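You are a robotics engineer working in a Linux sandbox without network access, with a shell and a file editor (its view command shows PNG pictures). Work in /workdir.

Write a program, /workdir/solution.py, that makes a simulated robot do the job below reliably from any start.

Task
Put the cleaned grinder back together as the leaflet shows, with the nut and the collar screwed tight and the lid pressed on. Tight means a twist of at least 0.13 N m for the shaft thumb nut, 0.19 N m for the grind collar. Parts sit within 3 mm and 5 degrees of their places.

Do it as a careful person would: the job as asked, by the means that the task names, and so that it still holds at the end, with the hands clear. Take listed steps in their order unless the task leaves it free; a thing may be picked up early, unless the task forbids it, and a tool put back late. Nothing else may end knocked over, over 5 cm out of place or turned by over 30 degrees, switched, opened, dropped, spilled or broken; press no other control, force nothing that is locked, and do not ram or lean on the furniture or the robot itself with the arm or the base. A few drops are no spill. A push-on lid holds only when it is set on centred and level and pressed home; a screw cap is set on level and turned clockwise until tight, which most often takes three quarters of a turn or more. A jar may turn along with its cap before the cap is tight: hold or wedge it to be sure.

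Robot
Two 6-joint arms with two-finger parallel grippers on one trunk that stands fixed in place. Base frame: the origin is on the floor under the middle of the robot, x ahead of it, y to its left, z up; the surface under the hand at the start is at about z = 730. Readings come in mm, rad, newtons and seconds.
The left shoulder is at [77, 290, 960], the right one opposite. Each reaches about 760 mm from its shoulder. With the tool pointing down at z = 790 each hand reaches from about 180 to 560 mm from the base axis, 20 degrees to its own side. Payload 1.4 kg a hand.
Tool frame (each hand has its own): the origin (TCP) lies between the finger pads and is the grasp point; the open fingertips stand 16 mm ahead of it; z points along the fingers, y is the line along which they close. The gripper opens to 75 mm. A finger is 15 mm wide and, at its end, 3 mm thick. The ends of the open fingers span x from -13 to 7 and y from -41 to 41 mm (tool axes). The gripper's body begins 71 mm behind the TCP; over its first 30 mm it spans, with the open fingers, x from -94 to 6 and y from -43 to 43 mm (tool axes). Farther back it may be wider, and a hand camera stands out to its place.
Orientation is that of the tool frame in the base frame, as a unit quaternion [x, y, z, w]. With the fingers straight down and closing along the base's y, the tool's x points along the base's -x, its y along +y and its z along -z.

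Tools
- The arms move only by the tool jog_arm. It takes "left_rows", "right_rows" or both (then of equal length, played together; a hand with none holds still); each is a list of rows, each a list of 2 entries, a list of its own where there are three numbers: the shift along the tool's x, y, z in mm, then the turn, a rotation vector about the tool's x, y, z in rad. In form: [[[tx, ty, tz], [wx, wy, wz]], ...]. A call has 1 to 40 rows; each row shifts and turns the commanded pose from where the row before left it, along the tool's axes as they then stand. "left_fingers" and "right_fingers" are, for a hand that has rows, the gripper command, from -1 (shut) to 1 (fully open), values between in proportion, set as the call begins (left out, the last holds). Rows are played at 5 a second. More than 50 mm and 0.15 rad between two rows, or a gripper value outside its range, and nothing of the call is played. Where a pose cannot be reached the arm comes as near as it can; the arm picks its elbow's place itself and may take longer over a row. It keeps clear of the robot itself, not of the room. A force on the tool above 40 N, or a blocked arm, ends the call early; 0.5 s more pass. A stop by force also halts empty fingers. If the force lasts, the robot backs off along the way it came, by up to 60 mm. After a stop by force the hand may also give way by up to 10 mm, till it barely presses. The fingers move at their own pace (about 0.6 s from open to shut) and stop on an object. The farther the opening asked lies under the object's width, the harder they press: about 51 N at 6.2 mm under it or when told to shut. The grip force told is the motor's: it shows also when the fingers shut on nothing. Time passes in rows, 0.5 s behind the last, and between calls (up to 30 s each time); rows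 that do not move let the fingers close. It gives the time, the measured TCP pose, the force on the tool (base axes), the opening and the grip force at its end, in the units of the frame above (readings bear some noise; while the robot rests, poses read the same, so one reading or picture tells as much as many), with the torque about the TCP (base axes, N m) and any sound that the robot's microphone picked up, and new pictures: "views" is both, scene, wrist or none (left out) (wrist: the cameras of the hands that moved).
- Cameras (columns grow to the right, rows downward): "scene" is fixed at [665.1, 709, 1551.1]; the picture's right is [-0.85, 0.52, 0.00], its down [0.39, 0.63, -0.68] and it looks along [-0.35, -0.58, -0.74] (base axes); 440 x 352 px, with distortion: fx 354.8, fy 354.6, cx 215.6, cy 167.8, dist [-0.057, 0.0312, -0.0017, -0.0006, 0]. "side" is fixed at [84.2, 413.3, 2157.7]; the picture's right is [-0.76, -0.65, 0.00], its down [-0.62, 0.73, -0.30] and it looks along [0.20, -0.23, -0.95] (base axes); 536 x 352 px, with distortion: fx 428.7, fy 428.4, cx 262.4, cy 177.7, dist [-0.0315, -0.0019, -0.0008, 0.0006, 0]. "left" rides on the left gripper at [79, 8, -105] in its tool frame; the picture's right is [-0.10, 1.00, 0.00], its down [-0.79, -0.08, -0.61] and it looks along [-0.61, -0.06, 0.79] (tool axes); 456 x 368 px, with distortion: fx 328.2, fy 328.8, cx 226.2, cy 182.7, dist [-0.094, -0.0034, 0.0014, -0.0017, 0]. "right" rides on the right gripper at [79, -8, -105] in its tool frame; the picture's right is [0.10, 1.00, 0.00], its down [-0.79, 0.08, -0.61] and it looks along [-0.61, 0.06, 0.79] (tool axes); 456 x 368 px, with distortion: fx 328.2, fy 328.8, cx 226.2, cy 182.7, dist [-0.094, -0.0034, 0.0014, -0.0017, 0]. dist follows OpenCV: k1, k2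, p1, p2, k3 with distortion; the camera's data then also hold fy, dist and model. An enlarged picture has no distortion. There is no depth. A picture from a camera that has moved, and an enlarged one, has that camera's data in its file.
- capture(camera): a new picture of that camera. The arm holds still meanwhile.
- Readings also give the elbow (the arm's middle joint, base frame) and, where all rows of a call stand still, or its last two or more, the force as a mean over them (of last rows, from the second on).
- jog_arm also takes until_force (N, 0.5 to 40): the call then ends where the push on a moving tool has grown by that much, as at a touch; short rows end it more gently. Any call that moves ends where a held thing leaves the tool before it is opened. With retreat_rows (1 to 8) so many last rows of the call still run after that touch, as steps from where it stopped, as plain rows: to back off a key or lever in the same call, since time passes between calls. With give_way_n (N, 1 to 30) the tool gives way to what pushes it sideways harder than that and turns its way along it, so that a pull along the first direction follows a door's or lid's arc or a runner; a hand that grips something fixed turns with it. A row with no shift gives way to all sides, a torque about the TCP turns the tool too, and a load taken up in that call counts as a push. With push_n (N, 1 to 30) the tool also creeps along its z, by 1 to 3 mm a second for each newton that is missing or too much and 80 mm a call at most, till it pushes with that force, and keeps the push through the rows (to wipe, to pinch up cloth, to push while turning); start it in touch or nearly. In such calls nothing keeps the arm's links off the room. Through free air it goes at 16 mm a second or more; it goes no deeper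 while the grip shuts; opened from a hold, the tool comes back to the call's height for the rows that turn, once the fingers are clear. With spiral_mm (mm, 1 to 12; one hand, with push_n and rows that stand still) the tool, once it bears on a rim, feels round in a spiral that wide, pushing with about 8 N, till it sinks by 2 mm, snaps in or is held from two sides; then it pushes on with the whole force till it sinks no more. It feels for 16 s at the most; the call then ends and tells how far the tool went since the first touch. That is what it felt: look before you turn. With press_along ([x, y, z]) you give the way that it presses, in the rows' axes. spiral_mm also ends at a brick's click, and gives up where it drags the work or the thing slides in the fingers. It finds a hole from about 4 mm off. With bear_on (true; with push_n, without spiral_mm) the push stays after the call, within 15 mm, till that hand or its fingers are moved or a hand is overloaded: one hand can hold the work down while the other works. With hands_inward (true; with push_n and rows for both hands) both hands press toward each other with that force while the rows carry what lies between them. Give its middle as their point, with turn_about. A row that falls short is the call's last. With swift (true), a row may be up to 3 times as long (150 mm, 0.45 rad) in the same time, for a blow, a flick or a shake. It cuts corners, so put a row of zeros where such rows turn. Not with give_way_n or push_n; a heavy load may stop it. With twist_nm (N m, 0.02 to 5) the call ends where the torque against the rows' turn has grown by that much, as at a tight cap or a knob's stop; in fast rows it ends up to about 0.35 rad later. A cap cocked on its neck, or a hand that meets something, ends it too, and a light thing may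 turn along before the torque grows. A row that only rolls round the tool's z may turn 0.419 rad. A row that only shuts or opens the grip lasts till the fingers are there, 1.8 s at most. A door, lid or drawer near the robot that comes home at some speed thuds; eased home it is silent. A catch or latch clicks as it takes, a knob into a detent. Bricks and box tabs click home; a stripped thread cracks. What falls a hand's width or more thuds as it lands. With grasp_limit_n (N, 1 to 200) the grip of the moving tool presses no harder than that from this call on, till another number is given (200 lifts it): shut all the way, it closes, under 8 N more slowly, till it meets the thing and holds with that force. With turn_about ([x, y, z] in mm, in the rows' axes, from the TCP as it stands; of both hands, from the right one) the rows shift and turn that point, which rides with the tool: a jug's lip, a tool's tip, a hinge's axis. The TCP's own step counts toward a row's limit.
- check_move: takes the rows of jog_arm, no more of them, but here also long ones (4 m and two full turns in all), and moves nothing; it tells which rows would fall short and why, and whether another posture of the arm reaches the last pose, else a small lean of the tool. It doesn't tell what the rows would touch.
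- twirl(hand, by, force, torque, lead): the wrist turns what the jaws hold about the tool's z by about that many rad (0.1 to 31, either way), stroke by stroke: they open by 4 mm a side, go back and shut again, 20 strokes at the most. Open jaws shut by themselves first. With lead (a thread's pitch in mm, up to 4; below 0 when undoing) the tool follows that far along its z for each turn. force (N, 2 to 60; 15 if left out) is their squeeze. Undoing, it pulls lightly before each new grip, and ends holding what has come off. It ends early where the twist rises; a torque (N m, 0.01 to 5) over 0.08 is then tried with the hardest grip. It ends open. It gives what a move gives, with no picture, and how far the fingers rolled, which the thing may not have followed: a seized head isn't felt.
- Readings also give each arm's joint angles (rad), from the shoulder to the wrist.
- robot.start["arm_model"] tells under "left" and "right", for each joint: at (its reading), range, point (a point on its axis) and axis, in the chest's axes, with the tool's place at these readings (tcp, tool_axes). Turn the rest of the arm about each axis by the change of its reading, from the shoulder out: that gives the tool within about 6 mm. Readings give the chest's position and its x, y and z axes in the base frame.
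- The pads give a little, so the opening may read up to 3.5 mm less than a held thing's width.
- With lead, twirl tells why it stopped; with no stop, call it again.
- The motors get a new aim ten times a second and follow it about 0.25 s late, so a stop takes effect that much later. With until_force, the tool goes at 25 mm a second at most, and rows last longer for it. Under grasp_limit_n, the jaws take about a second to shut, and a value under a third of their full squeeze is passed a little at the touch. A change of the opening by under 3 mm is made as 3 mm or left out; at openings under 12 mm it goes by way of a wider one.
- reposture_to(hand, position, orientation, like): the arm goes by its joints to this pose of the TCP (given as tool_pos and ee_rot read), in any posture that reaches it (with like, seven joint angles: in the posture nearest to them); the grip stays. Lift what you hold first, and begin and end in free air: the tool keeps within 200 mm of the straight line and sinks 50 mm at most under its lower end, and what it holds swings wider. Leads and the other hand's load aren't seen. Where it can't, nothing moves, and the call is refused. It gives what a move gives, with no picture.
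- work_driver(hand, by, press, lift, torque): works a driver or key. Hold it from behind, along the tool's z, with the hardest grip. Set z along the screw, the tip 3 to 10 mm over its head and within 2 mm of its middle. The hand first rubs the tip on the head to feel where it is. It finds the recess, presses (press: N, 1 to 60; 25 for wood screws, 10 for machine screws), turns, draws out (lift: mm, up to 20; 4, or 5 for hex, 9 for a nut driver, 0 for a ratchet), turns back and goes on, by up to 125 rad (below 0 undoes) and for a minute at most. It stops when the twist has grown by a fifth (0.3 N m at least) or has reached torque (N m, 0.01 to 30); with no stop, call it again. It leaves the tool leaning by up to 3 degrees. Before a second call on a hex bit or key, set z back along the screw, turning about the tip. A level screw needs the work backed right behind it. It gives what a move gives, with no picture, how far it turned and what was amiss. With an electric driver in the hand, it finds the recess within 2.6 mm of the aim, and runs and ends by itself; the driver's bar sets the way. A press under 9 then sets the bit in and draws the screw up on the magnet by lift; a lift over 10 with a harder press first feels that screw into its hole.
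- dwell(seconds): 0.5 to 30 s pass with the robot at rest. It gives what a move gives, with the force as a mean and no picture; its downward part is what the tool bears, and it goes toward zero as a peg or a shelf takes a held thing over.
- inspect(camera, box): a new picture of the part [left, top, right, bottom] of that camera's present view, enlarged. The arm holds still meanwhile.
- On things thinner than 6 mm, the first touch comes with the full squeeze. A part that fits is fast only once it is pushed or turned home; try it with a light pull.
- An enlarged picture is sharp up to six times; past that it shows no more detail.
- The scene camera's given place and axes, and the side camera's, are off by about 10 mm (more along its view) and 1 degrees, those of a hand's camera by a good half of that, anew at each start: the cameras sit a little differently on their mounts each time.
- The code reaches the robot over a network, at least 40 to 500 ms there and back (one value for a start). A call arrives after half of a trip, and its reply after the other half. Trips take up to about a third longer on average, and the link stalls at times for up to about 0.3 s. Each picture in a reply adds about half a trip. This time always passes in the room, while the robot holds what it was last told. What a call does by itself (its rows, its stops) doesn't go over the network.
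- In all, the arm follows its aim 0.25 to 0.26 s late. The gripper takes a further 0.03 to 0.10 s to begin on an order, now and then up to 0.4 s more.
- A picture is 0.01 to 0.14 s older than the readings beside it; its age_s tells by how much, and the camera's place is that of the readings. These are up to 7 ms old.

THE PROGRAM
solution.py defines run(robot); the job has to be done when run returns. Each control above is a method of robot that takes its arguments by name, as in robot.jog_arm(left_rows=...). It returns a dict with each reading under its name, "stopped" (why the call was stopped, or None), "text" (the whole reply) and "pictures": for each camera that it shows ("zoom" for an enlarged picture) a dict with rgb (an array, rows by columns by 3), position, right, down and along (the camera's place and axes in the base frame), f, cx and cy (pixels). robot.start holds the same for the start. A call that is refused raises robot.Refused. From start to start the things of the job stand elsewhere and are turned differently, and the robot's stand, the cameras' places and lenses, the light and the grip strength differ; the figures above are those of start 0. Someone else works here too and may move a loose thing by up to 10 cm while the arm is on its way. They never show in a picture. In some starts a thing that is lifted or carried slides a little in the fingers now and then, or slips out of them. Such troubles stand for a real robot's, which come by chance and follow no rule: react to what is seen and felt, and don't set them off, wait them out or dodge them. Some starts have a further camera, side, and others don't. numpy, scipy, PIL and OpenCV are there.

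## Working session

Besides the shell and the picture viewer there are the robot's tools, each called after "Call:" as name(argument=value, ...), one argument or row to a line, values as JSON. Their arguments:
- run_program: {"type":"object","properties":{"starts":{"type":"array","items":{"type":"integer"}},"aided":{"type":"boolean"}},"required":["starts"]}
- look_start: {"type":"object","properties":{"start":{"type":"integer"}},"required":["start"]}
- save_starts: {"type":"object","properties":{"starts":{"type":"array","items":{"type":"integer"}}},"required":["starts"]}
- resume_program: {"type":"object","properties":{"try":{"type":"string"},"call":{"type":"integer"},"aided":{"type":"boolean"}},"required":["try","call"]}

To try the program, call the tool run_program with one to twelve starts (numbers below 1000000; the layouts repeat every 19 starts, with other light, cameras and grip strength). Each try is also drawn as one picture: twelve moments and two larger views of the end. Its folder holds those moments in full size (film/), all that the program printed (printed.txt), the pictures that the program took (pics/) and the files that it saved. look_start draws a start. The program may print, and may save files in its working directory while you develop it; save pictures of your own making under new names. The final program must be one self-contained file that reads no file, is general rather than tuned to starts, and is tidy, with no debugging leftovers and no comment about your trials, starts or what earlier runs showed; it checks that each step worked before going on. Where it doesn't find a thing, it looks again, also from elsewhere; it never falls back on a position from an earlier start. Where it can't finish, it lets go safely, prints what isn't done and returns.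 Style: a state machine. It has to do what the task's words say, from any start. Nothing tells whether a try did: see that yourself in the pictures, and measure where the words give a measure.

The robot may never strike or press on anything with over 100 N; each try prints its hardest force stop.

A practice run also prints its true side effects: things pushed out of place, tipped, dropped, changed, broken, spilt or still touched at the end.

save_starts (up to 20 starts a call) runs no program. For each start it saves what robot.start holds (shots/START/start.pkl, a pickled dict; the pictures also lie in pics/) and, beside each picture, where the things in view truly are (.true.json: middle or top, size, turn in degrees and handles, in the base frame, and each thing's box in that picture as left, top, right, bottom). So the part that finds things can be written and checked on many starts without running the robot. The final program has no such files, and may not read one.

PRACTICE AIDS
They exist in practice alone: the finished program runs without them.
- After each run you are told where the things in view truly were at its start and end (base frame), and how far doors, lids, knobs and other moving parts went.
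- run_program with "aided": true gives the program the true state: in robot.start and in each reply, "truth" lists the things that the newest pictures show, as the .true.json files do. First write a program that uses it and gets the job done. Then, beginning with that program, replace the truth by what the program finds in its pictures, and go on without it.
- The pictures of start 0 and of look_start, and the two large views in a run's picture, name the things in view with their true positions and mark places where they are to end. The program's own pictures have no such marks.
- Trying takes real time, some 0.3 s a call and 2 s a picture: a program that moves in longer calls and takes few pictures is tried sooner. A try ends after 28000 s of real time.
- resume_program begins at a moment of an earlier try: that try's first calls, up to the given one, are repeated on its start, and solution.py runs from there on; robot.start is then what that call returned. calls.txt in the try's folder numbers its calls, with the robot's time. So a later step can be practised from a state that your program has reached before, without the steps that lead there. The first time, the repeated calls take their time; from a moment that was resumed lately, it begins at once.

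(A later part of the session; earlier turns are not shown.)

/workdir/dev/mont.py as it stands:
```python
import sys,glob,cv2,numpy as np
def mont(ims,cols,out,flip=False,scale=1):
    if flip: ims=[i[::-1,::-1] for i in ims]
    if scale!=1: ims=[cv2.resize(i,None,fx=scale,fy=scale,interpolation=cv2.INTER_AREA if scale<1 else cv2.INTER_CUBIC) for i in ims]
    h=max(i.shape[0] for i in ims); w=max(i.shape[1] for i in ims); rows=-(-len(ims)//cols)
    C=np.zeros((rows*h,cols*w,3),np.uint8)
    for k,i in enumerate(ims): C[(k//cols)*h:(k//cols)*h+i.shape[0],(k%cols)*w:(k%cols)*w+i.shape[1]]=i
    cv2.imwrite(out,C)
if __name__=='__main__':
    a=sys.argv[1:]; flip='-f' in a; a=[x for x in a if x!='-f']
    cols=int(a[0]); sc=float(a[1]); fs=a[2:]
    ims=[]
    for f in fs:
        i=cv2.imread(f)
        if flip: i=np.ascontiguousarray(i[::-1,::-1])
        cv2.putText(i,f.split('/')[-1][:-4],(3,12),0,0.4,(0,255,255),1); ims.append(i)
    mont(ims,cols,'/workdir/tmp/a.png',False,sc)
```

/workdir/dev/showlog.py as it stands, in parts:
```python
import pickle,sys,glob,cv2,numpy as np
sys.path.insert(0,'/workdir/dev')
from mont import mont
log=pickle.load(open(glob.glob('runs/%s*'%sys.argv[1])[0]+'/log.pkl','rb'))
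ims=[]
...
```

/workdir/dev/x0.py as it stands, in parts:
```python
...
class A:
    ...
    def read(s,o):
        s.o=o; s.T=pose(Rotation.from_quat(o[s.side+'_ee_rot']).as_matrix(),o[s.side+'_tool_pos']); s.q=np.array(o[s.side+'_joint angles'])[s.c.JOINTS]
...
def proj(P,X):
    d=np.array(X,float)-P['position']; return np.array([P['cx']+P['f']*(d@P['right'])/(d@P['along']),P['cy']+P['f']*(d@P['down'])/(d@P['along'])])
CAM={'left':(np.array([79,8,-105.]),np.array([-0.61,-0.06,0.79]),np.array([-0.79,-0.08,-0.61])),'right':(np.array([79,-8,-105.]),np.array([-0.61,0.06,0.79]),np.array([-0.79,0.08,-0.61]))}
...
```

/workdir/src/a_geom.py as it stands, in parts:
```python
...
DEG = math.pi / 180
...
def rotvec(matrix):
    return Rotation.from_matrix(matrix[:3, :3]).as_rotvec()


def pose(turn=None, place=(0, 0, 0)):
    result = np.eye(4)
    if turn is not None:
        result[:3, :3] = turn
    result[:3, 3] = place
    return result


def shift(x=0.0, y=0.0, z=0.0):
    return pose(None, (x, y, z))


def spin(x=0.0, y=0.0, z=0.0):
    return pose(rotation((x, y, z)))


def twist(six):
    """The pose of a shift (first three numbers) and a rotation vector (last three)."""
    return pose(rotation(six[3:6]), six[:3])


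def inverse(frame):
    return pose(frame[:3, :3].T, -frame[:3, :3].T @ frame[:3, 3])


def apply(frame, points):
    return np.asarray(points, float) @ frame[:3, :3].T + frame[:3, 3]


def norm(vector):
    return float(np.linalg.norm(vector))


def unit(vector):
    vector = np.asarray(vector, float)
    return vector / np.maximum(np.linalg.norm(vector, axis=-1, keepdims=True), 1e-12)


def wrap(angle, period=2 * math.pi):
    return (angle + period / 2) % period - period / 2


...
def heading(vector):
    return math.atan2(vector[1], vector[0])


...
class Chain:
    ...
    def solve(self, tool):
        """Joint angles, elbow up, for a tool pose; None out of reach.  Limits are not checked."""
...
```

View /workdir/tmp/b.png

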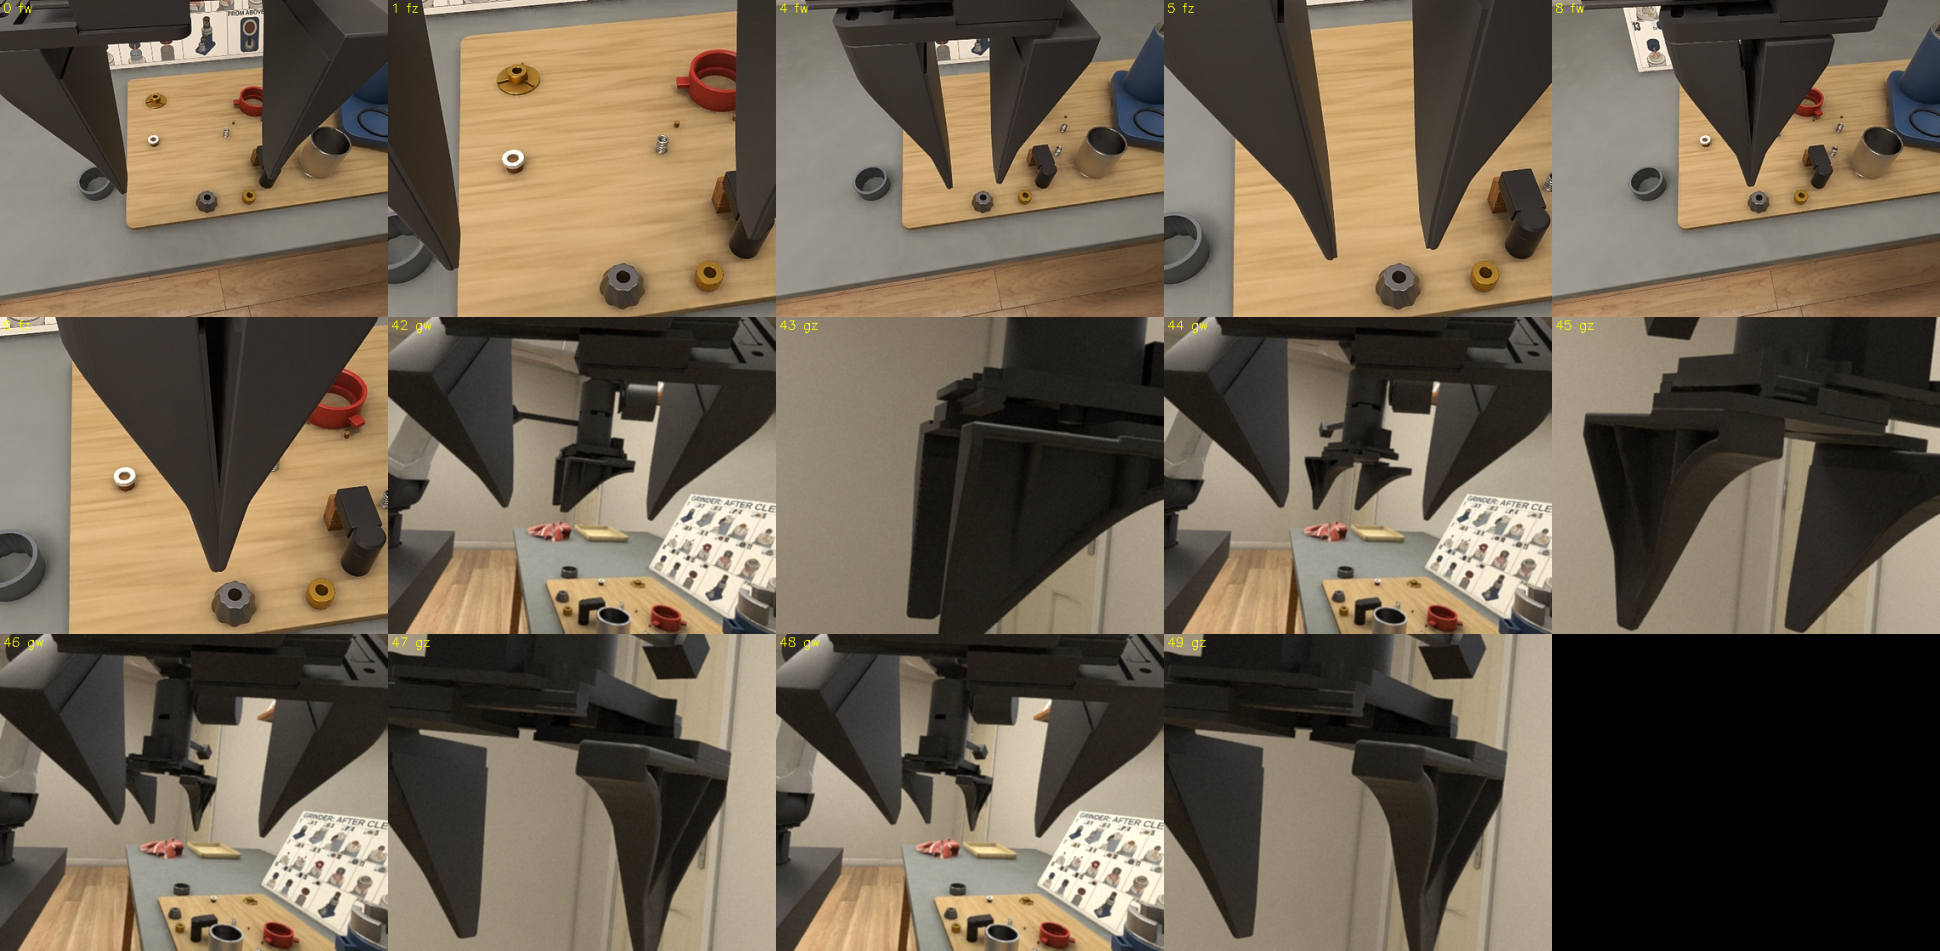

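View /workdir/tmp/a.png

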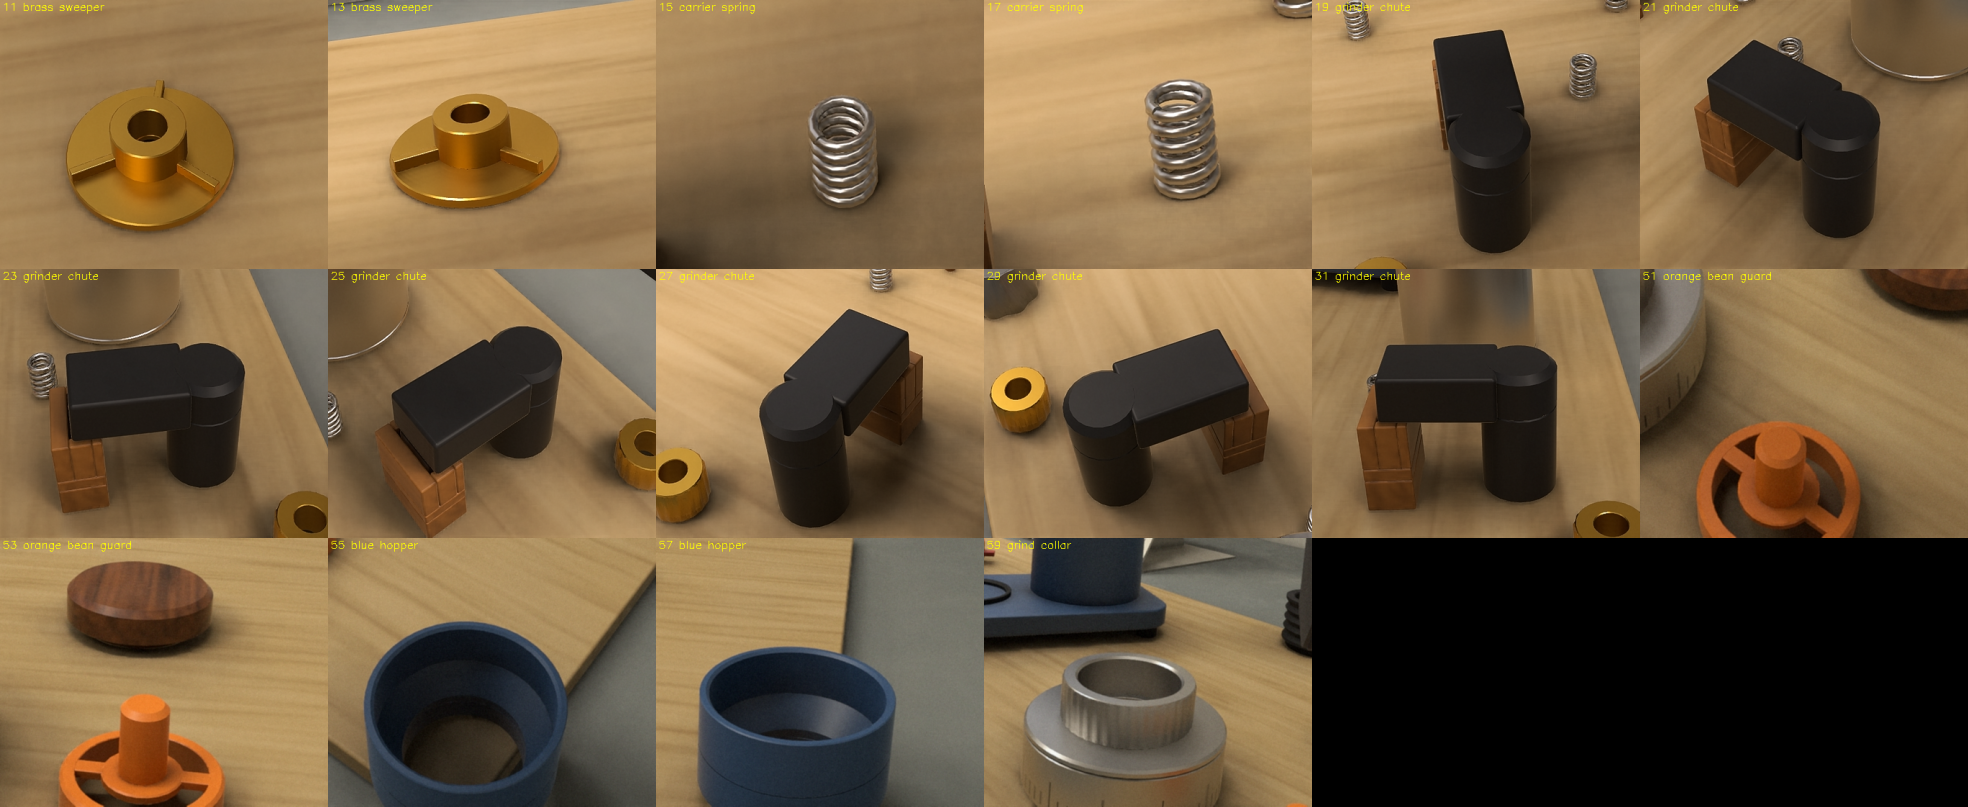

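```bash
cd /workdir && cat > src/b_shape.py <<'EOF'


# ---------------------------------------------------------------- solid models

def polygon_distance(outline, points):
    """Signed distance of plane points from a polygon, below zero inside."""
    a, b = outline, np.roll(outline, -1, axis=0)
    nearest = np.full(points.shape[:-1], np.inf)
    inside = np.zeros(points.shape[:-1], bool)
    for p, q in zip(a, b):
        along, rel = q - p, points - p
        share = np.clip(rel @ along / max(along @ along, 1e-12), 0, 1)
        nearest = np.minimum(nearest, np.linalg.norm(rel - share[..., None] * along, axis=-1))
        if along[1]:
            inside ^= ((p[1] > points[..., 1]) != (q[1] > points[..., 1])) & \
                      (rel[..., 0] < rel[..., 1] * along[0] / along[1])
    return np.where(inside, -nearest, nearest)


class Section:
    """A polygon's signed distance, as a table."""

    CELL, BORDER = 0.25, 6.0

    def __init__(self, outline):
        self.outline = np.array(outline, float)
        self.low = self.outline.min(axis=0) - self.BORDER
        self.high = self.outline.max(axis=0) + self.BORDER
        self.table = None

    def distance(self, a, b):
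        if self.table is None:
            axes = [np.arange(lo, hi + self.CELL, self.CELL) for lo, hi in zip(self.low, self.high)]
            self.table = polygon_distance(self.outline, np.stack(np.meshgrid(*axes, indexing="ij"), -1))
        near_a, near_b = np.clip(a, self.low[0], self.high[0]), np.clip(b, self.low[1], self.high[1])
        rows = ((near_a - self.low[0]) / self.CELL + 0.5).astype(int)
        columns = ((near_b - self.low[1]) / self.CELL + 0.5).astype(int)
        return self.table[rows, columns] + np.hypot(a - near_a, b - near_b)


class Shape:
    """A rigid thing: solids for hiding and colliding, and edges that show in pictures."""

    def __init__(self, spacing=1.5):
        self.spacing = spacing
        self.solids, self.flanks = [], []
        self.points, self.tangents = np.zeros((0, 3)), np.zeros((0, 3))
        self.low, self.high = np.full(3, np.inf), np.full(3, -np.inf)

    def solid(self, distance, low, high):
        self.solids.append((distance, np.array(low, float), np.array(high, float)))
        self.low, self.high = np.minimum(self.low, low), np.maximum(self.high, high)

    def edge(self, points, tangents):
        self.points = np.vstack([self.points, points])
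        self.tangents = np.vstack([self.tangents, unit(tangents)])

    def count(self, length):
        return max(2, round(length / self.spacing))

    def line(self, start, end):
        start, end = np.array(start, float), np.array(end, float)
        n = self.count(norm(end - start))
        self.edge(start + (np.arange(n)[:, None] + 0.5) / n * (end - start), np.tile(end - start, (n, 1)))

    def circle(self, radius, z, centre=(0, 0), arc=(0, 2 * math.pi)):
        n = self.count(max(radius, 4) * (arc[1] - arc[0]))
        angles = arc[0] + (np.arange(n) + 0.5) / n * (arc[1] - arc[0])
        c, s = np.cos(angles), np.sin(angles)
        self.edge(np.c_[centre[0] + radius * c, centre[1] + radius * s, np.full(n, z)], np.c_[-s, c, 0 * c])

    def lathe(self, profile, rims=(), sides=(), centre=(0, 0), arc=(0, 2 * math.pi)):
        """A turned solid.  Rims are the profile's corners that show, sides the stretches that give an outline."""
        section = Section([(r if r else -20, z) for r, z in profile])
        middle, half = (arc[0] + arc[1]) / 2, (arc[1] - arc[0]) / 2

        def distance(p):
            x, y = p[..., 0] - centre[0], p[..., 1] - centre[1]
            radius = np.hypot(x, y)
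            result = section.distance(radius, p[..., 2])
            if half < 3.14:
                beyond = np.abs(wrap(np.arctan2(y, x) - middle)) - half
                result = np.maximum(result, radius * np.sin(np.clip(beyond, -1.5, 1.5)))
            return result

        (_, foot), (wide, top) = np.min(profile, axis=0), np.max(profile, axis=0)
        self.solid(distance, (centre[0] - wide, centre[1] - wide, foot), (centre[0] + wide, centre[1] + wide, top))
        for i in rims:
            self.circle(*profile[i], centre, arc)
        for i in sides:
            self.flanks.append((np.array(centre, float), profile[i], profile[i + 1], middle, half))

    def prism(self, outline, foot, top, frame=np.eye(4), levels=(), corners=()):
        """An outline drawn up along z; it shows at the given levels and upright at the given corners."""
        section, back = Section(outline), inverse(frame)

        def distance(p):
            p = apply(back, p)
            flat = section.distance(p[..., 0], p[..., 1])
            rise = np.maximum(foot - p[..., 2], p[..., 2] - top)
            return np.where((flat > 0) & (rise > 0), np.hypot(flat, rise), np.maximum(flat, rise))

        ends = apply(frame, [(x, y, z) for x, y in outline for z in (foot, top)])
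        self.solid(distance, ends.min(axis=0), ends.max(axis=0))
        for z in levels:
            for a, b in zip(outline, list(outline[1:]) + [outline[0]]):
                self.line(*apply(frame, [(*a, z), (*b, z)]))
        for i in corners:
            self.line(*apply(frame, [(*outline[i], foot), (*outline[i], top)]))

    def box(self, xs, ys, zs, frame=np.eye(4), shown=True):
        outline = [(xs[0], ys[0]), (xs[1], ys[0]), (xs[1], ys[1]), (xs[0], ys[1])]
        self.prism(outline, *zs, frame, zs if shown else (), range(4) if shown else ())

    def distance(self, points, within=6.0):
        """Signed distance of points from the thing, cut off at `within`."""
        result = np.full(len(points), float(within))
        near = np.nonzero(((points > self.low - within) & (points < self.high + within)).all(axis=1))[0]
        points = points[near]
        for distance, low, high in self.solids if len(near) else ():
            close = ((points > low - within) & (points < high + within)).all(axis=1)
            if close.any():
                result[near[close]] = np.minimum(result[near[close]], distance(points[close]))
        return result

    def edges_from(self, eye):
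        """Points and tangents of the edges and of the outline seen from a place."""
        points, tangents = [self.points], [self.tangents]
        for centre, (r0, z0), (r1, z1), middle, half in self.flanks:
            away = eye[:2] - centre
            cosine = (r0 + (r1 - r0) / (z1 - z0) * (eye[2] - z0)) / max(norm(away), 1e-6)
            n = self.count(math.hypot(r1 - r0, z1 - z0))
            for sign in (-1, 1) if abs(cosine) < 0.95 else ():
                angle = heading(away) + sign * math.acos(cosine)
                if abs(wrap(angle - middle)) <= half:
                    out = np.array([math.cos(angle), math.sin(angle)])
                    start, end = np.append(centre + r0 * out, z0), np.append(centre + r1 * out, z1)
                    points.append(start + (np.arange(n)[:, None] + 0.5) / n * (end - start))
                    tangents.append(np.tile(unit(end - start), (n, 1)))
        return np.vstack(points), np.vstack(tangents)

    def hides(self, points, eye, margin=-0.3):
        """Which points the thing hides from a place; all in its own frame."""
        rays = eye - points
        lengths = np.linalg.norm(rays, axis=1)
        rays = rays / lengths[:, None]
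        with np.errstate(divide="ignore", invalid="ignore"):
            a, b = (self.low - max(margin, 0) - points) / rays, (self.high + max(margin, 0) - points) / rays
        enter = np.maximum(np.nanmax(np.minimum(a, b), axis=1), 0.3)
        leave = np.minimum(np.nanmin(np.maximum(a, b), axis=1), lengths)
        hidden = np.zeros(len(points), bool)
        live = np.nonzero(enter < leave)[0]
        travelled = enter[live]
        while len(live):
            room = self.distance(points[live] + travelled[:, None] * rays[live], 8.0) - margin
            hidden[live[room < 0]] = True
            travelled = travelled + np.maximum(room, 0.7)
            going = (room >= 0) & (travelled < leave[live])
            live, travelled = live[going], travelled[going]
        return hidden
EOF
cat > src/d_vision.py <<'EOF'


# ---------------------------------------------------------------- pictures and model fitting

def sample(image, uv):
    """Bilinear samples of an image at points whose last axis is (column, row)."""
    flat = np.ascontiguousarray(uv, np.float32).reshape(-1, 2)
    padded = np.vstack([flat, np.zeros((-len(flat) % 256 + 256, 2), np.float32)]).reshape(-1, 256, 2)
    values = cv2.remap(image, padded, None, cv2.INTER_LINEAR, borderMode=cv2.BORDER_REPLICATE)
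    return values.reshape(-1, *image.shape[2:])[:len(flat)].reshape(*uv.shape[:-1], *image.shape[2:])


class View:
    """An undistorted picture with its camera's pose: x to the right, y down, z along the view."""

    BINS = 8

    def __init__(self, picture, frame=None):
        self.rgb, self.f = picture["rgb"], picture["f"]
        self.middle = np.array([picture["cx"], picture["cy"]])
        axes = np.array([picture["right"], picture["down"], picture["along"]]).T
        self.told = pose(Rotation.from_matrix(axes).as_matrix(), picture["position"])
        self.frame = self.told if frame is None else frame
        self.size = np.array(self.rgb.shape[1::-1])
        self.tone = cv2.GaussianBlur(np.log(self.rgb.astype(np.float32) + 30) * 100, (0, 0), 0.7)
        self.covers = []
        self.responses = {}

    @property
    def eye(self):
        return self.frame[:3, 3]

    def project(self, points):
        local = apply(inverse(self.frame), points)
        return self.middle + self.f * local[..., :2] / np.maximum(local[..., 2:], 1e-3)

    def ray(self, uv):
        flat = (np.asarray(uv, float) - self.middle) / self.f
        return unit(np.concatenate([flat, np.ones_like(flat[..., :1])], -1) @ self.frame[:3, :3].T)

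    def ground(self, uv, z):
        ray = self.ray(uv)
        return self.eye + ray * ((z - self.eye[2]) / ray[..., 2:])

    def holds(self, uv, border=2):
        return ((uv >= border) & (uv <= self.size - 1 - border)).all(axis=-1)

    def scale(self, point):
        """Pixels to the millimetre at a point."""
        return self.f / max((point - self.eye) @ self.frame[:3, 2], 1.0)

    def covered(self, points, covers=()):
        """Which points lie behind the things given as (shape, pose, margin)."""
        hidden = np.zeros(len(points), bool)
        for shape, frame, margin in [*self.covers, *covers]:
            back = inverse(frame)
            hidden[~hidden] = shape.hides(apply(back, points[~hidden]), apply(back, self.eye), margin)
        return hidden

    def normals(self, points, tangents):
        uv = self.project(points)
        along = self.project(points + 0.05 * tangents) - uv
        return uv, unit(along)[:, ::-1] * (1, -1), np.linalg.norm(along, axis=1) / 0.05

    def edges(self, shape, frame, covers=(), border=2):
        """The shape's edges that show, in its own frame."""
        eye = apply(inverse(frame), self.eye)
        points, tangents = shape.edges_from(eye)
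        placed = apply(frame, points)
        uv, _, stretch = self.normals(placed, tangents @ frame[:3, :3].T)
        keep = self.holds(uv, border) & (stretch > 0.3 * self.scale(frame[:3, 3]))
        keep[keep] = ~shape.hides(points[keep], eye)
        keep[keep] = ~self.covered(placed[keep], covers)
        return points[keep], tangents[keep]

    def response(self, shrink):
        """For each direction, how much edge there is at or next to each pixel of the shrunk picture."""
        if shrink not in self.responses:
            tone = cv2.GaussianBlur(self.tone, (0, 0), 0.3 + 0.25 * shrink)
            dx, dy = (cv2.Sobel(tone, cv2.CV_32F, *order, scale=1 / 8) for order in ((1, 0), (0, 1)))
            xx, yy, xy = (dx * dx).mean(axis=2), (dy * dy).mean(axis=2), (dx * dy).mean(axis=2)
            strength = np.sqrt(xx + yy)
            angle = 0.5 * np.arctan2(2 * xy, xx - yy)
            grid = np.stack(np.meshgrid(*map(np.arange, self.size)), -1)
            across = np.stack([np.cos(angle), np.sin(angle)], -1)
            crest = (strength >= sample(strength, grid + across)) & (strength >= sample(strength, grid - across))
            strength = crest * strength ** 2 / (strength ** 2 + 2.5 ** 2)
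            maps = []
            for k in range(self.BINS):
                layer = strength * np.maximum(np.cos(2 * angle - 2 * math.pi * k / self.BINS), 0) ** 3
                layer = cv2.dilate(layer.astype(np.float32), np.ones((shrink | 1, shrink | 1)))[::shrink, ::shrink]
                layer = np.maximum(layer, 0.7 * cv2.dilate(layer, np.ones((3, 3))))
                maps.append(layer - 0.6 * cv2.blur(layer, (13, 13)))
            self.responses[shrink] = np.array(maps)
        return self.responses[shrink]

    def slide(self, points, tangents, reach, shrink=2):
        """Score of edges for each shift in the picture of up to `reach` pixels, and the shifts."""
        maps = self.response(shrink)
        r = max(1, round(reach / shrink))
        uv, normal, _ = self.normals(points, tangents)
        bins = np.round(np.arctan2(normal[:, 1], normal[:, 0]) / math.pi * self.BINS).astype(int) % self.BINS
        total = np.zeros((2 * r + 1, 2 * r + 1), np.float32)
        for (u, v), k in zip(np.round(uv / shrink).astype(int).tolist(), bins.tolist()):
            left, top = max(u - r, 0), max(v - r, 0)
            patch = maps[k, top:max(v + r + 1, 0), left:max(u + r + 1, 0)]
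            total[top - v + r:top - v + r + patch.shape[0], left - u + r:left - u + r + patch.shape[1]] += patch
        return total / max(len(uv), 12), np.arange(-r, r + 1) * shrink

    def crests(self, uv, normal, reach):
        """Offsets along the normals at which the colour changes most, and how clear each is."""
        steps = np.arange(-reach - 1.5, reach + 2)
        tangent = normal[:, ::-1] * (1, -1)
        grid = (uv[:, None, None] + steps[:, None, None] * normal[:, None, None]
                + np.array([-1.5, 0, 1.5])[:, None] * tangent[:, None, None])
        profile = sample(self.tone, grid).mean(axis=2)
        slope = np.sqrt((np.diff(profile, axis=1) ** 2).mean(axis=2))
        before, here, after = slope[:, :-2], slope[:, 1:-1], slope[:, 2:]
        crest = (here > before) & (here >= after)
        offsets = steps[1:-2] + 0.5 + 0.5 * (before - after) / np.minimum(before - 2 * here + after, -1e-6) * crest
        return offsets, crest * here ** 2 / (here ** 2 + 3.0 ** 2)


def match(view, points, tangents, width):
    """For each edge point: its normal in the picture, the offset to the likeliest crest, and its weight."""
    uv, normal, _ = view.normals(points, tangents)
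    offsets, clear = view.crests(uv, normal, math.ceil(2.5 * width))
    weights = clear * np.exp(-0.5 * (offsets / width) ** 2)
    best = weights.argmax(axis=1)
    rows = np.arange(len(uv))
    return normal, offsets[rows, best], weights[rows, best] * view.holds(uv)


class Fit:
    """A shape's pose as fitted to a picture; `info` is what the picture alone tells about it."""

    def __init__(self, frame, score, count, info):
        self.frame, self.score, self.count, self.info = frame, score, count, info


def refine(view, shape, frame, spread, prior=None, covers=(), widths=(4, 2.5, 1.6, 1.1)):
    """Fit a shape's pose to the edges in a picture.

    The pose is drawn toward `prior`, with the given spreads of its six freedoms (or their information matrix).
    """
    prior = frame if prior is None else prior
    spread = np.asarray(spread, float)
    stiffness = np.diag(spread ** -2.0) if spread.ndim == 1 else spread
    info = np.zeros((6, 6))
    for stage, width in enumerate(widths):
        if stage in (0, len(widths) - 2):
            points, tangents = view.edges(shape, frame, covers)
            if len(points) < 8:
                return Fit(frame, 0.0, len(points), info)
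        for _ in range(3):
            placed = apply(frame, points)
            normal, offset, weight = match(view, placed, tangents @ frame[:3, :3].T, width)
            local = apply(inverse(view.frame), placed)
            pull = np.c_[normal, -(normal * local[:, :2]).sum(axis=1) / local[:, 2]] * (view.f / local[:, 2:])
            pull = pull @ view.frame[:3, :3].T @ frame[:3, :3]
            jacobian = np.c_[pull, np.cross(points, pull)]
            weight = weight * min(1, 60 / len(points)) / max(0.6 * width, 0.8) ** 2
            info = jacobian.T @ (jacobian * weight[:, None])
            off = inverse(prior) @ frame
            step = np.linalg.solve(info + stiffness,
                                   jacobian.T @ (weight * offset) - stiffness @ np.r_[off[:3, 3], rotvec(off)])
            frame = frame @ twist(step)
    score = match(view, apply(frame, points), tangents @ frame[:3, :3].T, widths[-1])[2].mean()
    return Fit(frame, float(score), len(points), info)


def search(view, shape, guesses, reach, covers=(), keep=3, level=False):
    """The likeliest poses among guesses that may each be off by `reach` mm across the view.

    With `level` they are moved in their own height, else at their distance from the camera.
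    """
    found = []
    for frame in guesses:
        points, tangents = view.edges(shape, frame, covers, border=-1000)
        if len(points) < 8:
            continue
        every = max(1, len(points) // 160)
        points, tangents = apply(frame, points[::every]), tangents[::every] @ frame[:3, :3].T
        middle = points.mean(axis=0)
        scale = view.scale(middle)
        total, shifts = view.slide(points, tangents, reach * scale, int(np.clip(round(0.7 * scale), 1, 3)))
        rows, columns = np.nonzero(total == cv2.dilate(total, np.ones((7, 7))))
        for i in np.argsort(-total[rows, columns])[:keep]:
            uv = view.project(middle) + (shifts[columns[i]], shifts[rows[i]])
            ray = view.ray(uv)
            if level:
                place = view.ground(uv, middle[2])
            else:
                place = view.eye + ray * view.f / scale / (ray @ view.frame[:3, 2])
            found.append((float(total[rows[i], columns[i]]), shift(*(place - middle)) @ frame))
    return [frame for _, frame in sorted(found, key=lambda item: -item[0])[:keep]]
EOF
cat > dev/meas.py <<'EOF'
import pickle,glob,sys,time
sys.path.insert(0,'/workdir/dev')
from mont import mont
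for f in ('a_geom','b_shape','d_vision'): exec(open(f'/workdir/src/{f}.py').read())
np.set_printoptions(precision=2,suppress=True,linewidth=200)
def getlog(n): return pickle.load(open(glob.glob('/workdir/runs/%03d*'%n)[0]+'/log.pkl','rb'))
def draw(view,items,k=2,label='',covers=()):
    im=cv2.resize(np.ascontiguousarray(view.rgb[...,::-1]),None,fx=k,fy=k,interpolation=cv2.INTER_CUBIC)
    for n,(shape,frame) in enumerate(items):
        p,t=view.edges(shape,frame,covers)
        for u in view.project(apply(frame,p)):
            cv2.circle(im,tuple(((u+0.5)*k*16-8).astype(int)),int(16*max(0.5,k/2)),[(0,255,0),(255,0,255),(255,255,0),(0,0,255)][n%4],-1,cv2.LINE_AA,4)
    im=np.ascontiguousarray(im[::-1,::-1]); cv2.putText(im,label,(3,14),0,0.5,(0,255,255),1)
    return im
def truth_pose(e,name,k=0):
    t=[t for t in e['truth'] if t['name']==name][k]
    return shift(*t['centre'])@spin(z=t['yaw']*DEG)@shift(z=-t['size'][2]/2),t
def optimise(build,par,free,obs,spread,rounds=6,widths=(3,2,1.5,1.2,1.1,1.1),hold=3.0):
    """obs: list of [view, frame, prior]; joint fit of the poses and the shape's numbers."""
    par=dict(par); p0=dict(par)
    for rd in range(rounds):
        w=widths[min(rd,len(widths)-1)]
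        S=build(par); cnt=[]
        orig=Shape.count
        def rec(self,l): n=orig(self,l); cnt.append(n); return n
        Shape.count=rec; build(par); n0=len(cnt); Shape.count=orig
        alts=[]
        for k in free:
            it=iter(cnt[:n0]); Shape.count=lambda self,l: next(it)
            alts.append(build({**par,k:par[k]+1e-3})); Shape.count=orig
        H=np.eye(len(free))/hold**2; g=np.array([(p0[k]-par[k])/hold**2 for k in free]); sc=[]
        for o in obs:
            v=o[0]; fit=refine(v,S,o[1],spread,o[2],widths=(w*1.5,w)); o[1]=F=fit.frame; sc.append(fit.score)
            eye=apply(inverse(F),v.eye); c2=[]
            def rec2(self,l): n=orig(self,l); c2.append(n); return n
            Shape.count=rec2; P,T=S.edges_from(eye); Shape.count=orig
            keep=v.holds(v.project(apply(F,P)))&~S.hides(P,eye)&~v.covered(apply(F,P))
            D=[]
            for A in alts:
                it=iter(c2); Shape.count=lambda self,l: next(it,2); P2=A.edges_from(eye)[0]; Shape.count=orig
                D.append((P2-P)[keep]/1e-3 if len(P2)==len(P) else 0*P[keep])
            P,T=P[keep],T[keep]; X=apply(F,P)
            nrm,off,wt=match(v,X,T@F[:3,:3].T,w); loc=apply(inverse(v.frame),X)
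            pull=np.c_[nrm,-(nrm*loc[:,:2]).sum(1)/loc[:,2]]*(v.f/loc[:,2:]); pull=pull@v.frame[:3,:3].T@F[:3,:3]
            Jp=np.c_[pull,np.cross(P,pull)]; Jm=np.array([(d*pull).sum(1) for d in D]).T
            wt=wt*0.5
            K=np.diag(np.array(spread,float)**-2); offp=inverse(o[2])@F
            A=Jp.T@(Jp*wt[:,None])+K; B=Jp.T@(Jm*wt[:,None]); gp=Jp.T@(wt*off)-K@np.r_[offp[:3,3],rotvec(offp)]
            H+=Jm.T@(Jm*wt[:,None])-B.T@np.linalg.solve(A,B); g+=Jm.T@(wt*off)-B.T@np.linalg.solve(A,gp)
        d=np.linalg.solve(H,g)
        for k,x in zip(free,d): par[k]+=x
    print('scores',np.array(sc))
    sd=np.sqrt(np.diag(np.linalg.inv(H)))
    print(' '.join('%s=%.2f(%.2f)'%(k,par[k],s) for k,s in zip(free,sd)))
    return par
EOF
cat > dev/m_body.py <<'EOF'
exec(open('/workdir/dev/meas.py').read())
def crown(p):
    S=Shape(1.5)
    S.lathe([(0,p['zf']),(p['rs'],p['zf']),(p['rs'],173),(p['rs']-1,174),(0,174)],rims=(1,3),sides=(1,))
    for a0,a1 in (('a0','a1'),('a2','a3'),('a4','a5')):
        arc=(p[a0]*DEG,p[a1]*DEG)
        S.lathe([(p['ri'],p['zf']),(p['ri'],p['zt']),(p['ro'],p['zt']),(p['ro'],p['zf'])],rims=(0,1,2),sides=(2,),arc=arc)
        for a in arc:
            c=apply(spin(z=a),[(p['ri'],0,p['zf']),(p['ri'],0,p['zt']),(p['ro'],0,p['zt']),(p['ro'],0,p['zf'])])
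            for i in range(4): S.line(c[i],c[(i+1)%4])
    S.lathe([(0,20),(p['rt'],20),(p['rt'],p['zb']),(p['rf'],p['zb']+0.01),(p['rf'],p['zf']),(0,p['zf'])],rims=(3,))
    return S
par=dict(zf=135,zt=154,ri=29,ro=38,rs=3.7,a0=-47,a1=47,a2=73,a3=168,a4=192,a5=287,rt=40,rf=39,zb=132)
log=getlog(8)
F0=shift(348,-20,740)@spin(z=179*DEG)
ims=[]
S=crown(par)
for i in (39,43,45,51,53,55):
    v=View(log[i]['pic']); t=time.time()
    g=search(v,S,[shift(*(unit(F0[:3,3]+(0,0,150)-v.eye)*d))@F0 for d in (-16,-8,0,8,16)],25)
    fits=[refine(v,S,x,[20,20,20,.1,.1,.1],widths=(8,5,3,2)) for x in g]; f=max(fits,key=lambda f:f.score)
    print(i,f.score,f.count,f.frame[:3,3],rotvec(f.frame@inverse(F0))/DEG,time.time()-t)
    ims.append(draw(v,[(S,f.frame)],1.4))
mont(ims,3,'/workdir/tmp/a.png')
EOF
python3 dev/m_body.py
```

```text
39 0.6847912209459415 615 [353.59  -9.26 740.94] [ 0.75 -0.49  4.25] 0.2746114730834961
43 0.7354180701269023 639 [354.47 -12.39 740.84] [-0.34 -1.63  3.81] 0.23677611351013184
45 0.7241137940346047 602 [356.93 -14.26 741.42] [-0.54 -2.9  -3.64] 0.20995235443115234
51 0.6558821892015878 611 [358.14 -11.77 739.18] [ 1.21 -1.28  3.28] 0.2249908447265625
53 0.7127808874602783 634 [353.06 -11.22 743.77] [ 0.29 -1.04 -4.42] 0.22516369819641113
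55 0.7297643656152422 602 [352.98 -12.21 746.67] [ 0.55 -1.32 -4.69] 0.21175122261047363
```

View /workdir/tmp/a.png

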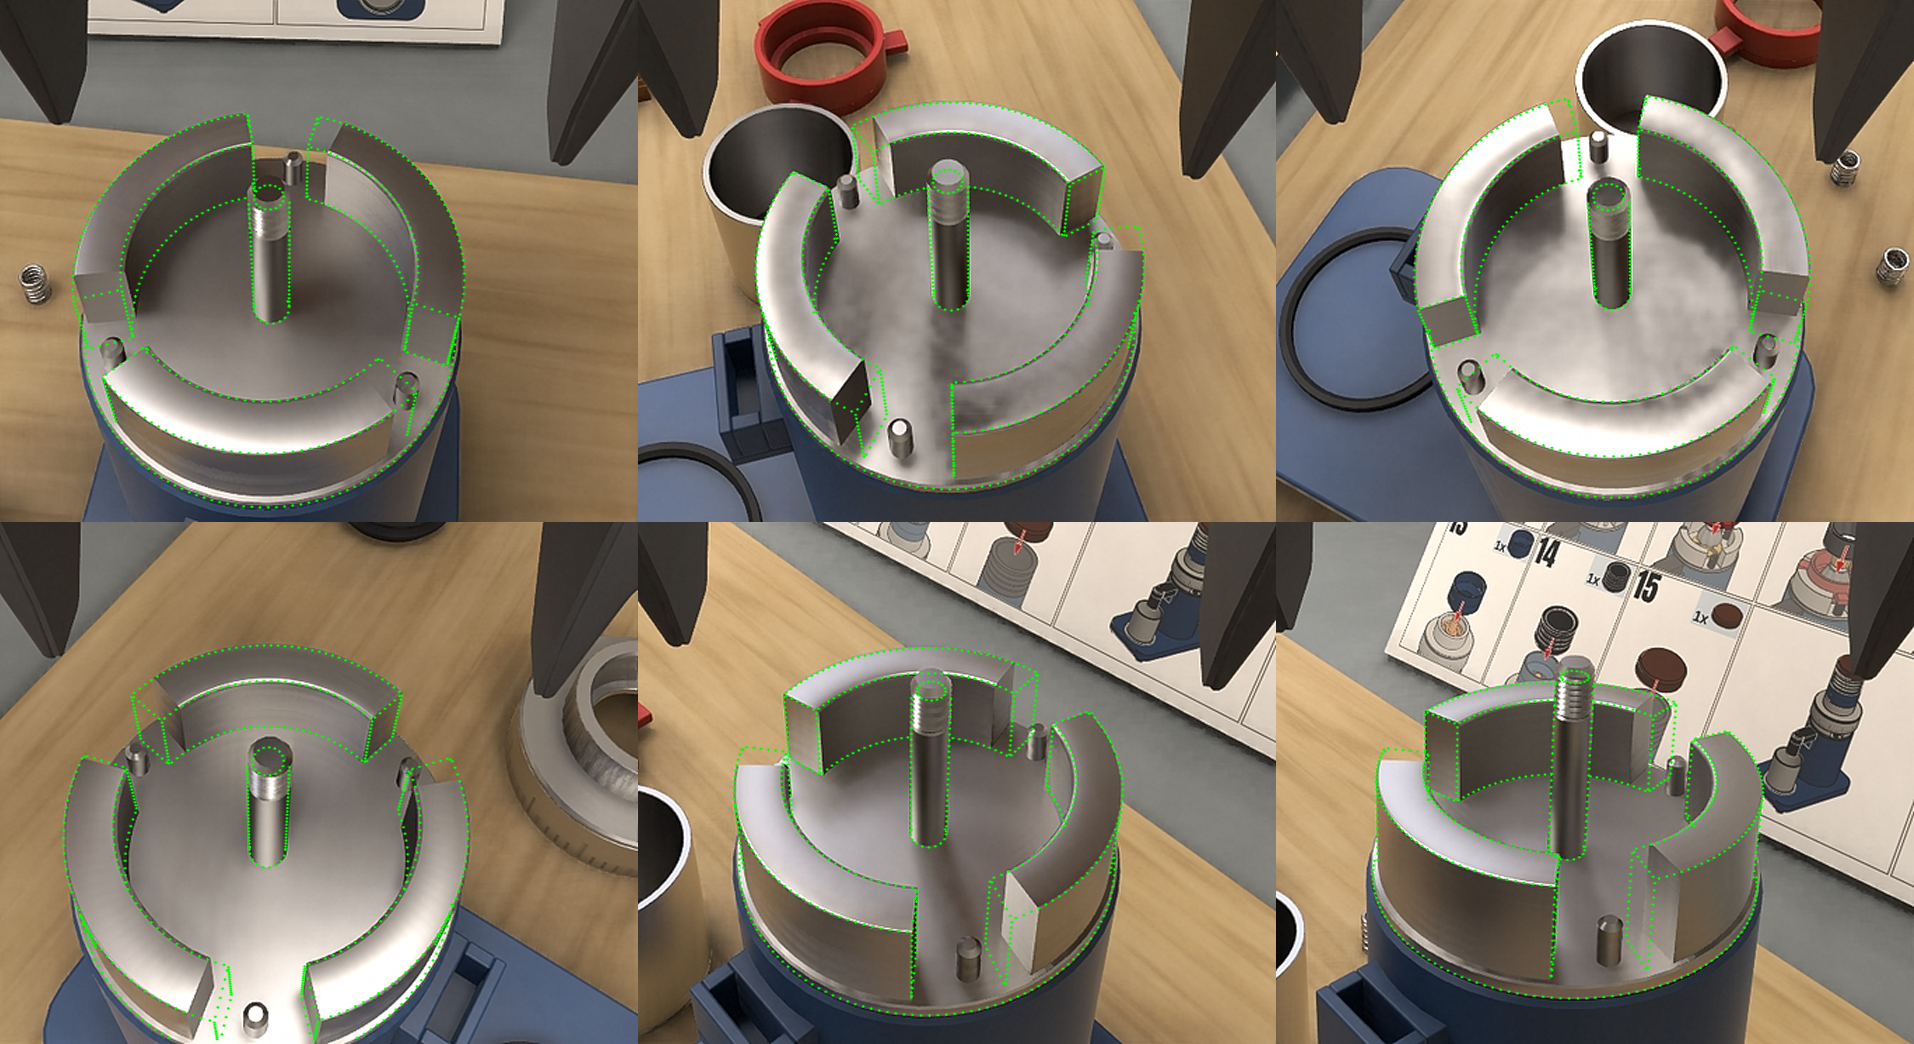

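```bash
cd /workdir && cat > dev/m_body.py <<'EOF'
exec(open('/workdir/dev/meas.py').read())
def crown(p,S=None):
    S=S or Shape(1.5)
    S.lathe([(0,p['zf']),(p['rs'],p['zf']),(p['rs'],p['zc']),(p['rc'],174),(0,174)],rims=(1,2,3),sides=(1,))
    for a0,a1 in (('a0','a1'),('a2','a3'),('a4','a5')):
        arc=(p[a0]*DEG,p[a1]*DEG)
        S.lathe([(p['ri'],p['zf']),(p['ri'],p['zt']),(p['ro'],p['zt']),(p['ro'],p['zf'])],rims=(0,1,2),sides=(2,),arc=arc)
        for a in arc:
            c=apply(spin(z=a),[(p['ri'],0,p['zf']),(p['ri'],0,p['zt']),(p['ro'],0,p['zt']),(p['ro'],0,p['zf'])])
            for i in range(4): S.line(c[i],c[(i+1)%4])
    for k in ('b0','b1','b2'):
        a=p[k]*DEG
        S.lathe([(0,p['zf']),(p['pr'],p['zf']),(p['pr'],p['pz']-1),(p['pc'],p['pz']),(0,p['pz'])],rims=(1,3),sides=(1,),centre=(p['pR']*math.cos(a),p['pR']*math.sin(a)))
    S.lathe([(0,p['zp']),(p['rt'],p['zp']),(p['rt'],p['zb']-1),(p['rf'],p['zb']),(p['rf'],p['zf']),(0,p['zf'])],rims=(1,3,4),sides=(1,))
    S.box((p['k0'],p['k1']),(-p['kw'],p['kw']),(p['kz0'],p['kz1']))
    c=[(p['h0'],-p['hw'],p['kz1']),(p['h1'],-p['hw'],p['kz1']),(p['h1'],p['hw'],p['kz1']),(p['h0'],p['hw'],p['kz1'])]
    for i in range(4): S.line(c[i],c[(i+1)%4])
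    S.lathe([(p['ci'],p['zp']),(p['ci'],p['cz']),(p['co'],p['cz']),(p['co'],p['zp'])],rims=(0,1,2,3),centre=(p['cx'],0))
    r=p['br']; x0=p['bx']-90; x1=p['bx']+90; out=[]
    for cx,cy,a in ((x1-r,55-r,0),(x0+r,55-r,90),(x0+r,r-55,180),(x1-r,r-55,270)):
        out+=[(cx+r*math.cos((a+t)*DEG),cy+r*math.sin((a+t)*DEG)) for t in (0,22.5,45,67.5,90)]
    S.prism(out,p['z0'],p['zp'],levels=(p['z0'],p['zp']))
    return S
par=dict(zf=133,zt=152,ri=29,ro=38,rs=3.8,zc=173,rc=3,a0=-43,a1=43,a2=77,a3=164,a4=196,a5=283,rt=40,rf=39,zb=130,b0=60,b1=180,b2=300,pR=34,pr=2,pz=141,pc=1.3,
 zp=20,k0=39,k1=52,kw=12,kz0=98,kz1=116,h0=43,h1=49,hw=9,ci=28,co=31,cz=23,cx=80,bx=35,br=22,z0=5)
if __name__=='__main__':
  log=getlog(8)
  F0=shift(348,-20,740)@spin(z=179*DEG)
  S=crown(par); obs=[]
  for i in range(38,60,2):
    v=View(log[i+1]['pic'])
    g=search(v,S,[shift(*(unit(F0[:3,3]+(0,0,150)-v.eye)*d))@F0 for d in (-16,-8,0,8,16)],25)
    fits=[refine(v,S,x,[20,20,20,.1,.1,.1],widths=(8,5,3,2)) for x in g]; f=max(fits,key=lambda f:f.score)
    obs.append([v,f.frame,f.frame]); obs.append([View(log[i]['pic']),f.frame,f.frame])
  par=optimise(crown,par,[k for k in par if k in 'zf zt ri ro rs zc rc a0 a1 a2 a3 a4 a5 rf zb b0 b1 b2 pR pr pz pc'.split()],obs[::2],[20,20,20,.1,.1,.1],hold=1)
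  for a,b in zip(obs[::2],obs[1::2]): b[1]=b[2]=a[1]
  S=crown(par)
  ims=[draw(o[0],[(S,o[1])],1.4) for o in obs[1::4]]
  mont(ims,3,'/workdir/tmp/a.png')
  pickle.dump((par,[o[1] for o in obs]),open('/workdir/tmp/body1.pkl','wb'))
EOF
python3 dev/m_body.py
```

```text
scores [0.69 0.73 0.65 0.52 0.61 0.72 0.68 0.73 0.7  0.58 0.67]
zf=131.51(0.06) zt=150.72(0.05) ri=28.47(0.02) ro=37.93(0.02) rs=3.84(0.02) zc=172.36(0.09) rc=2.92(0.04) a0=-42.53(0.08) a1=43.71(0.07) a2=77.54(0.07) a3=164.02(0.08) a4=197.58(0.08) a5=283.51(0.07) rf=39.23(0.02) zb=128.86(0.08) b0=60.72(0.07) b1=180.86(0.08) b2=300.31(0.08) pR=33.53(0.03) pr=2.14(0.02) pz=140.13(0.07) pc=1.23(0.02)
```

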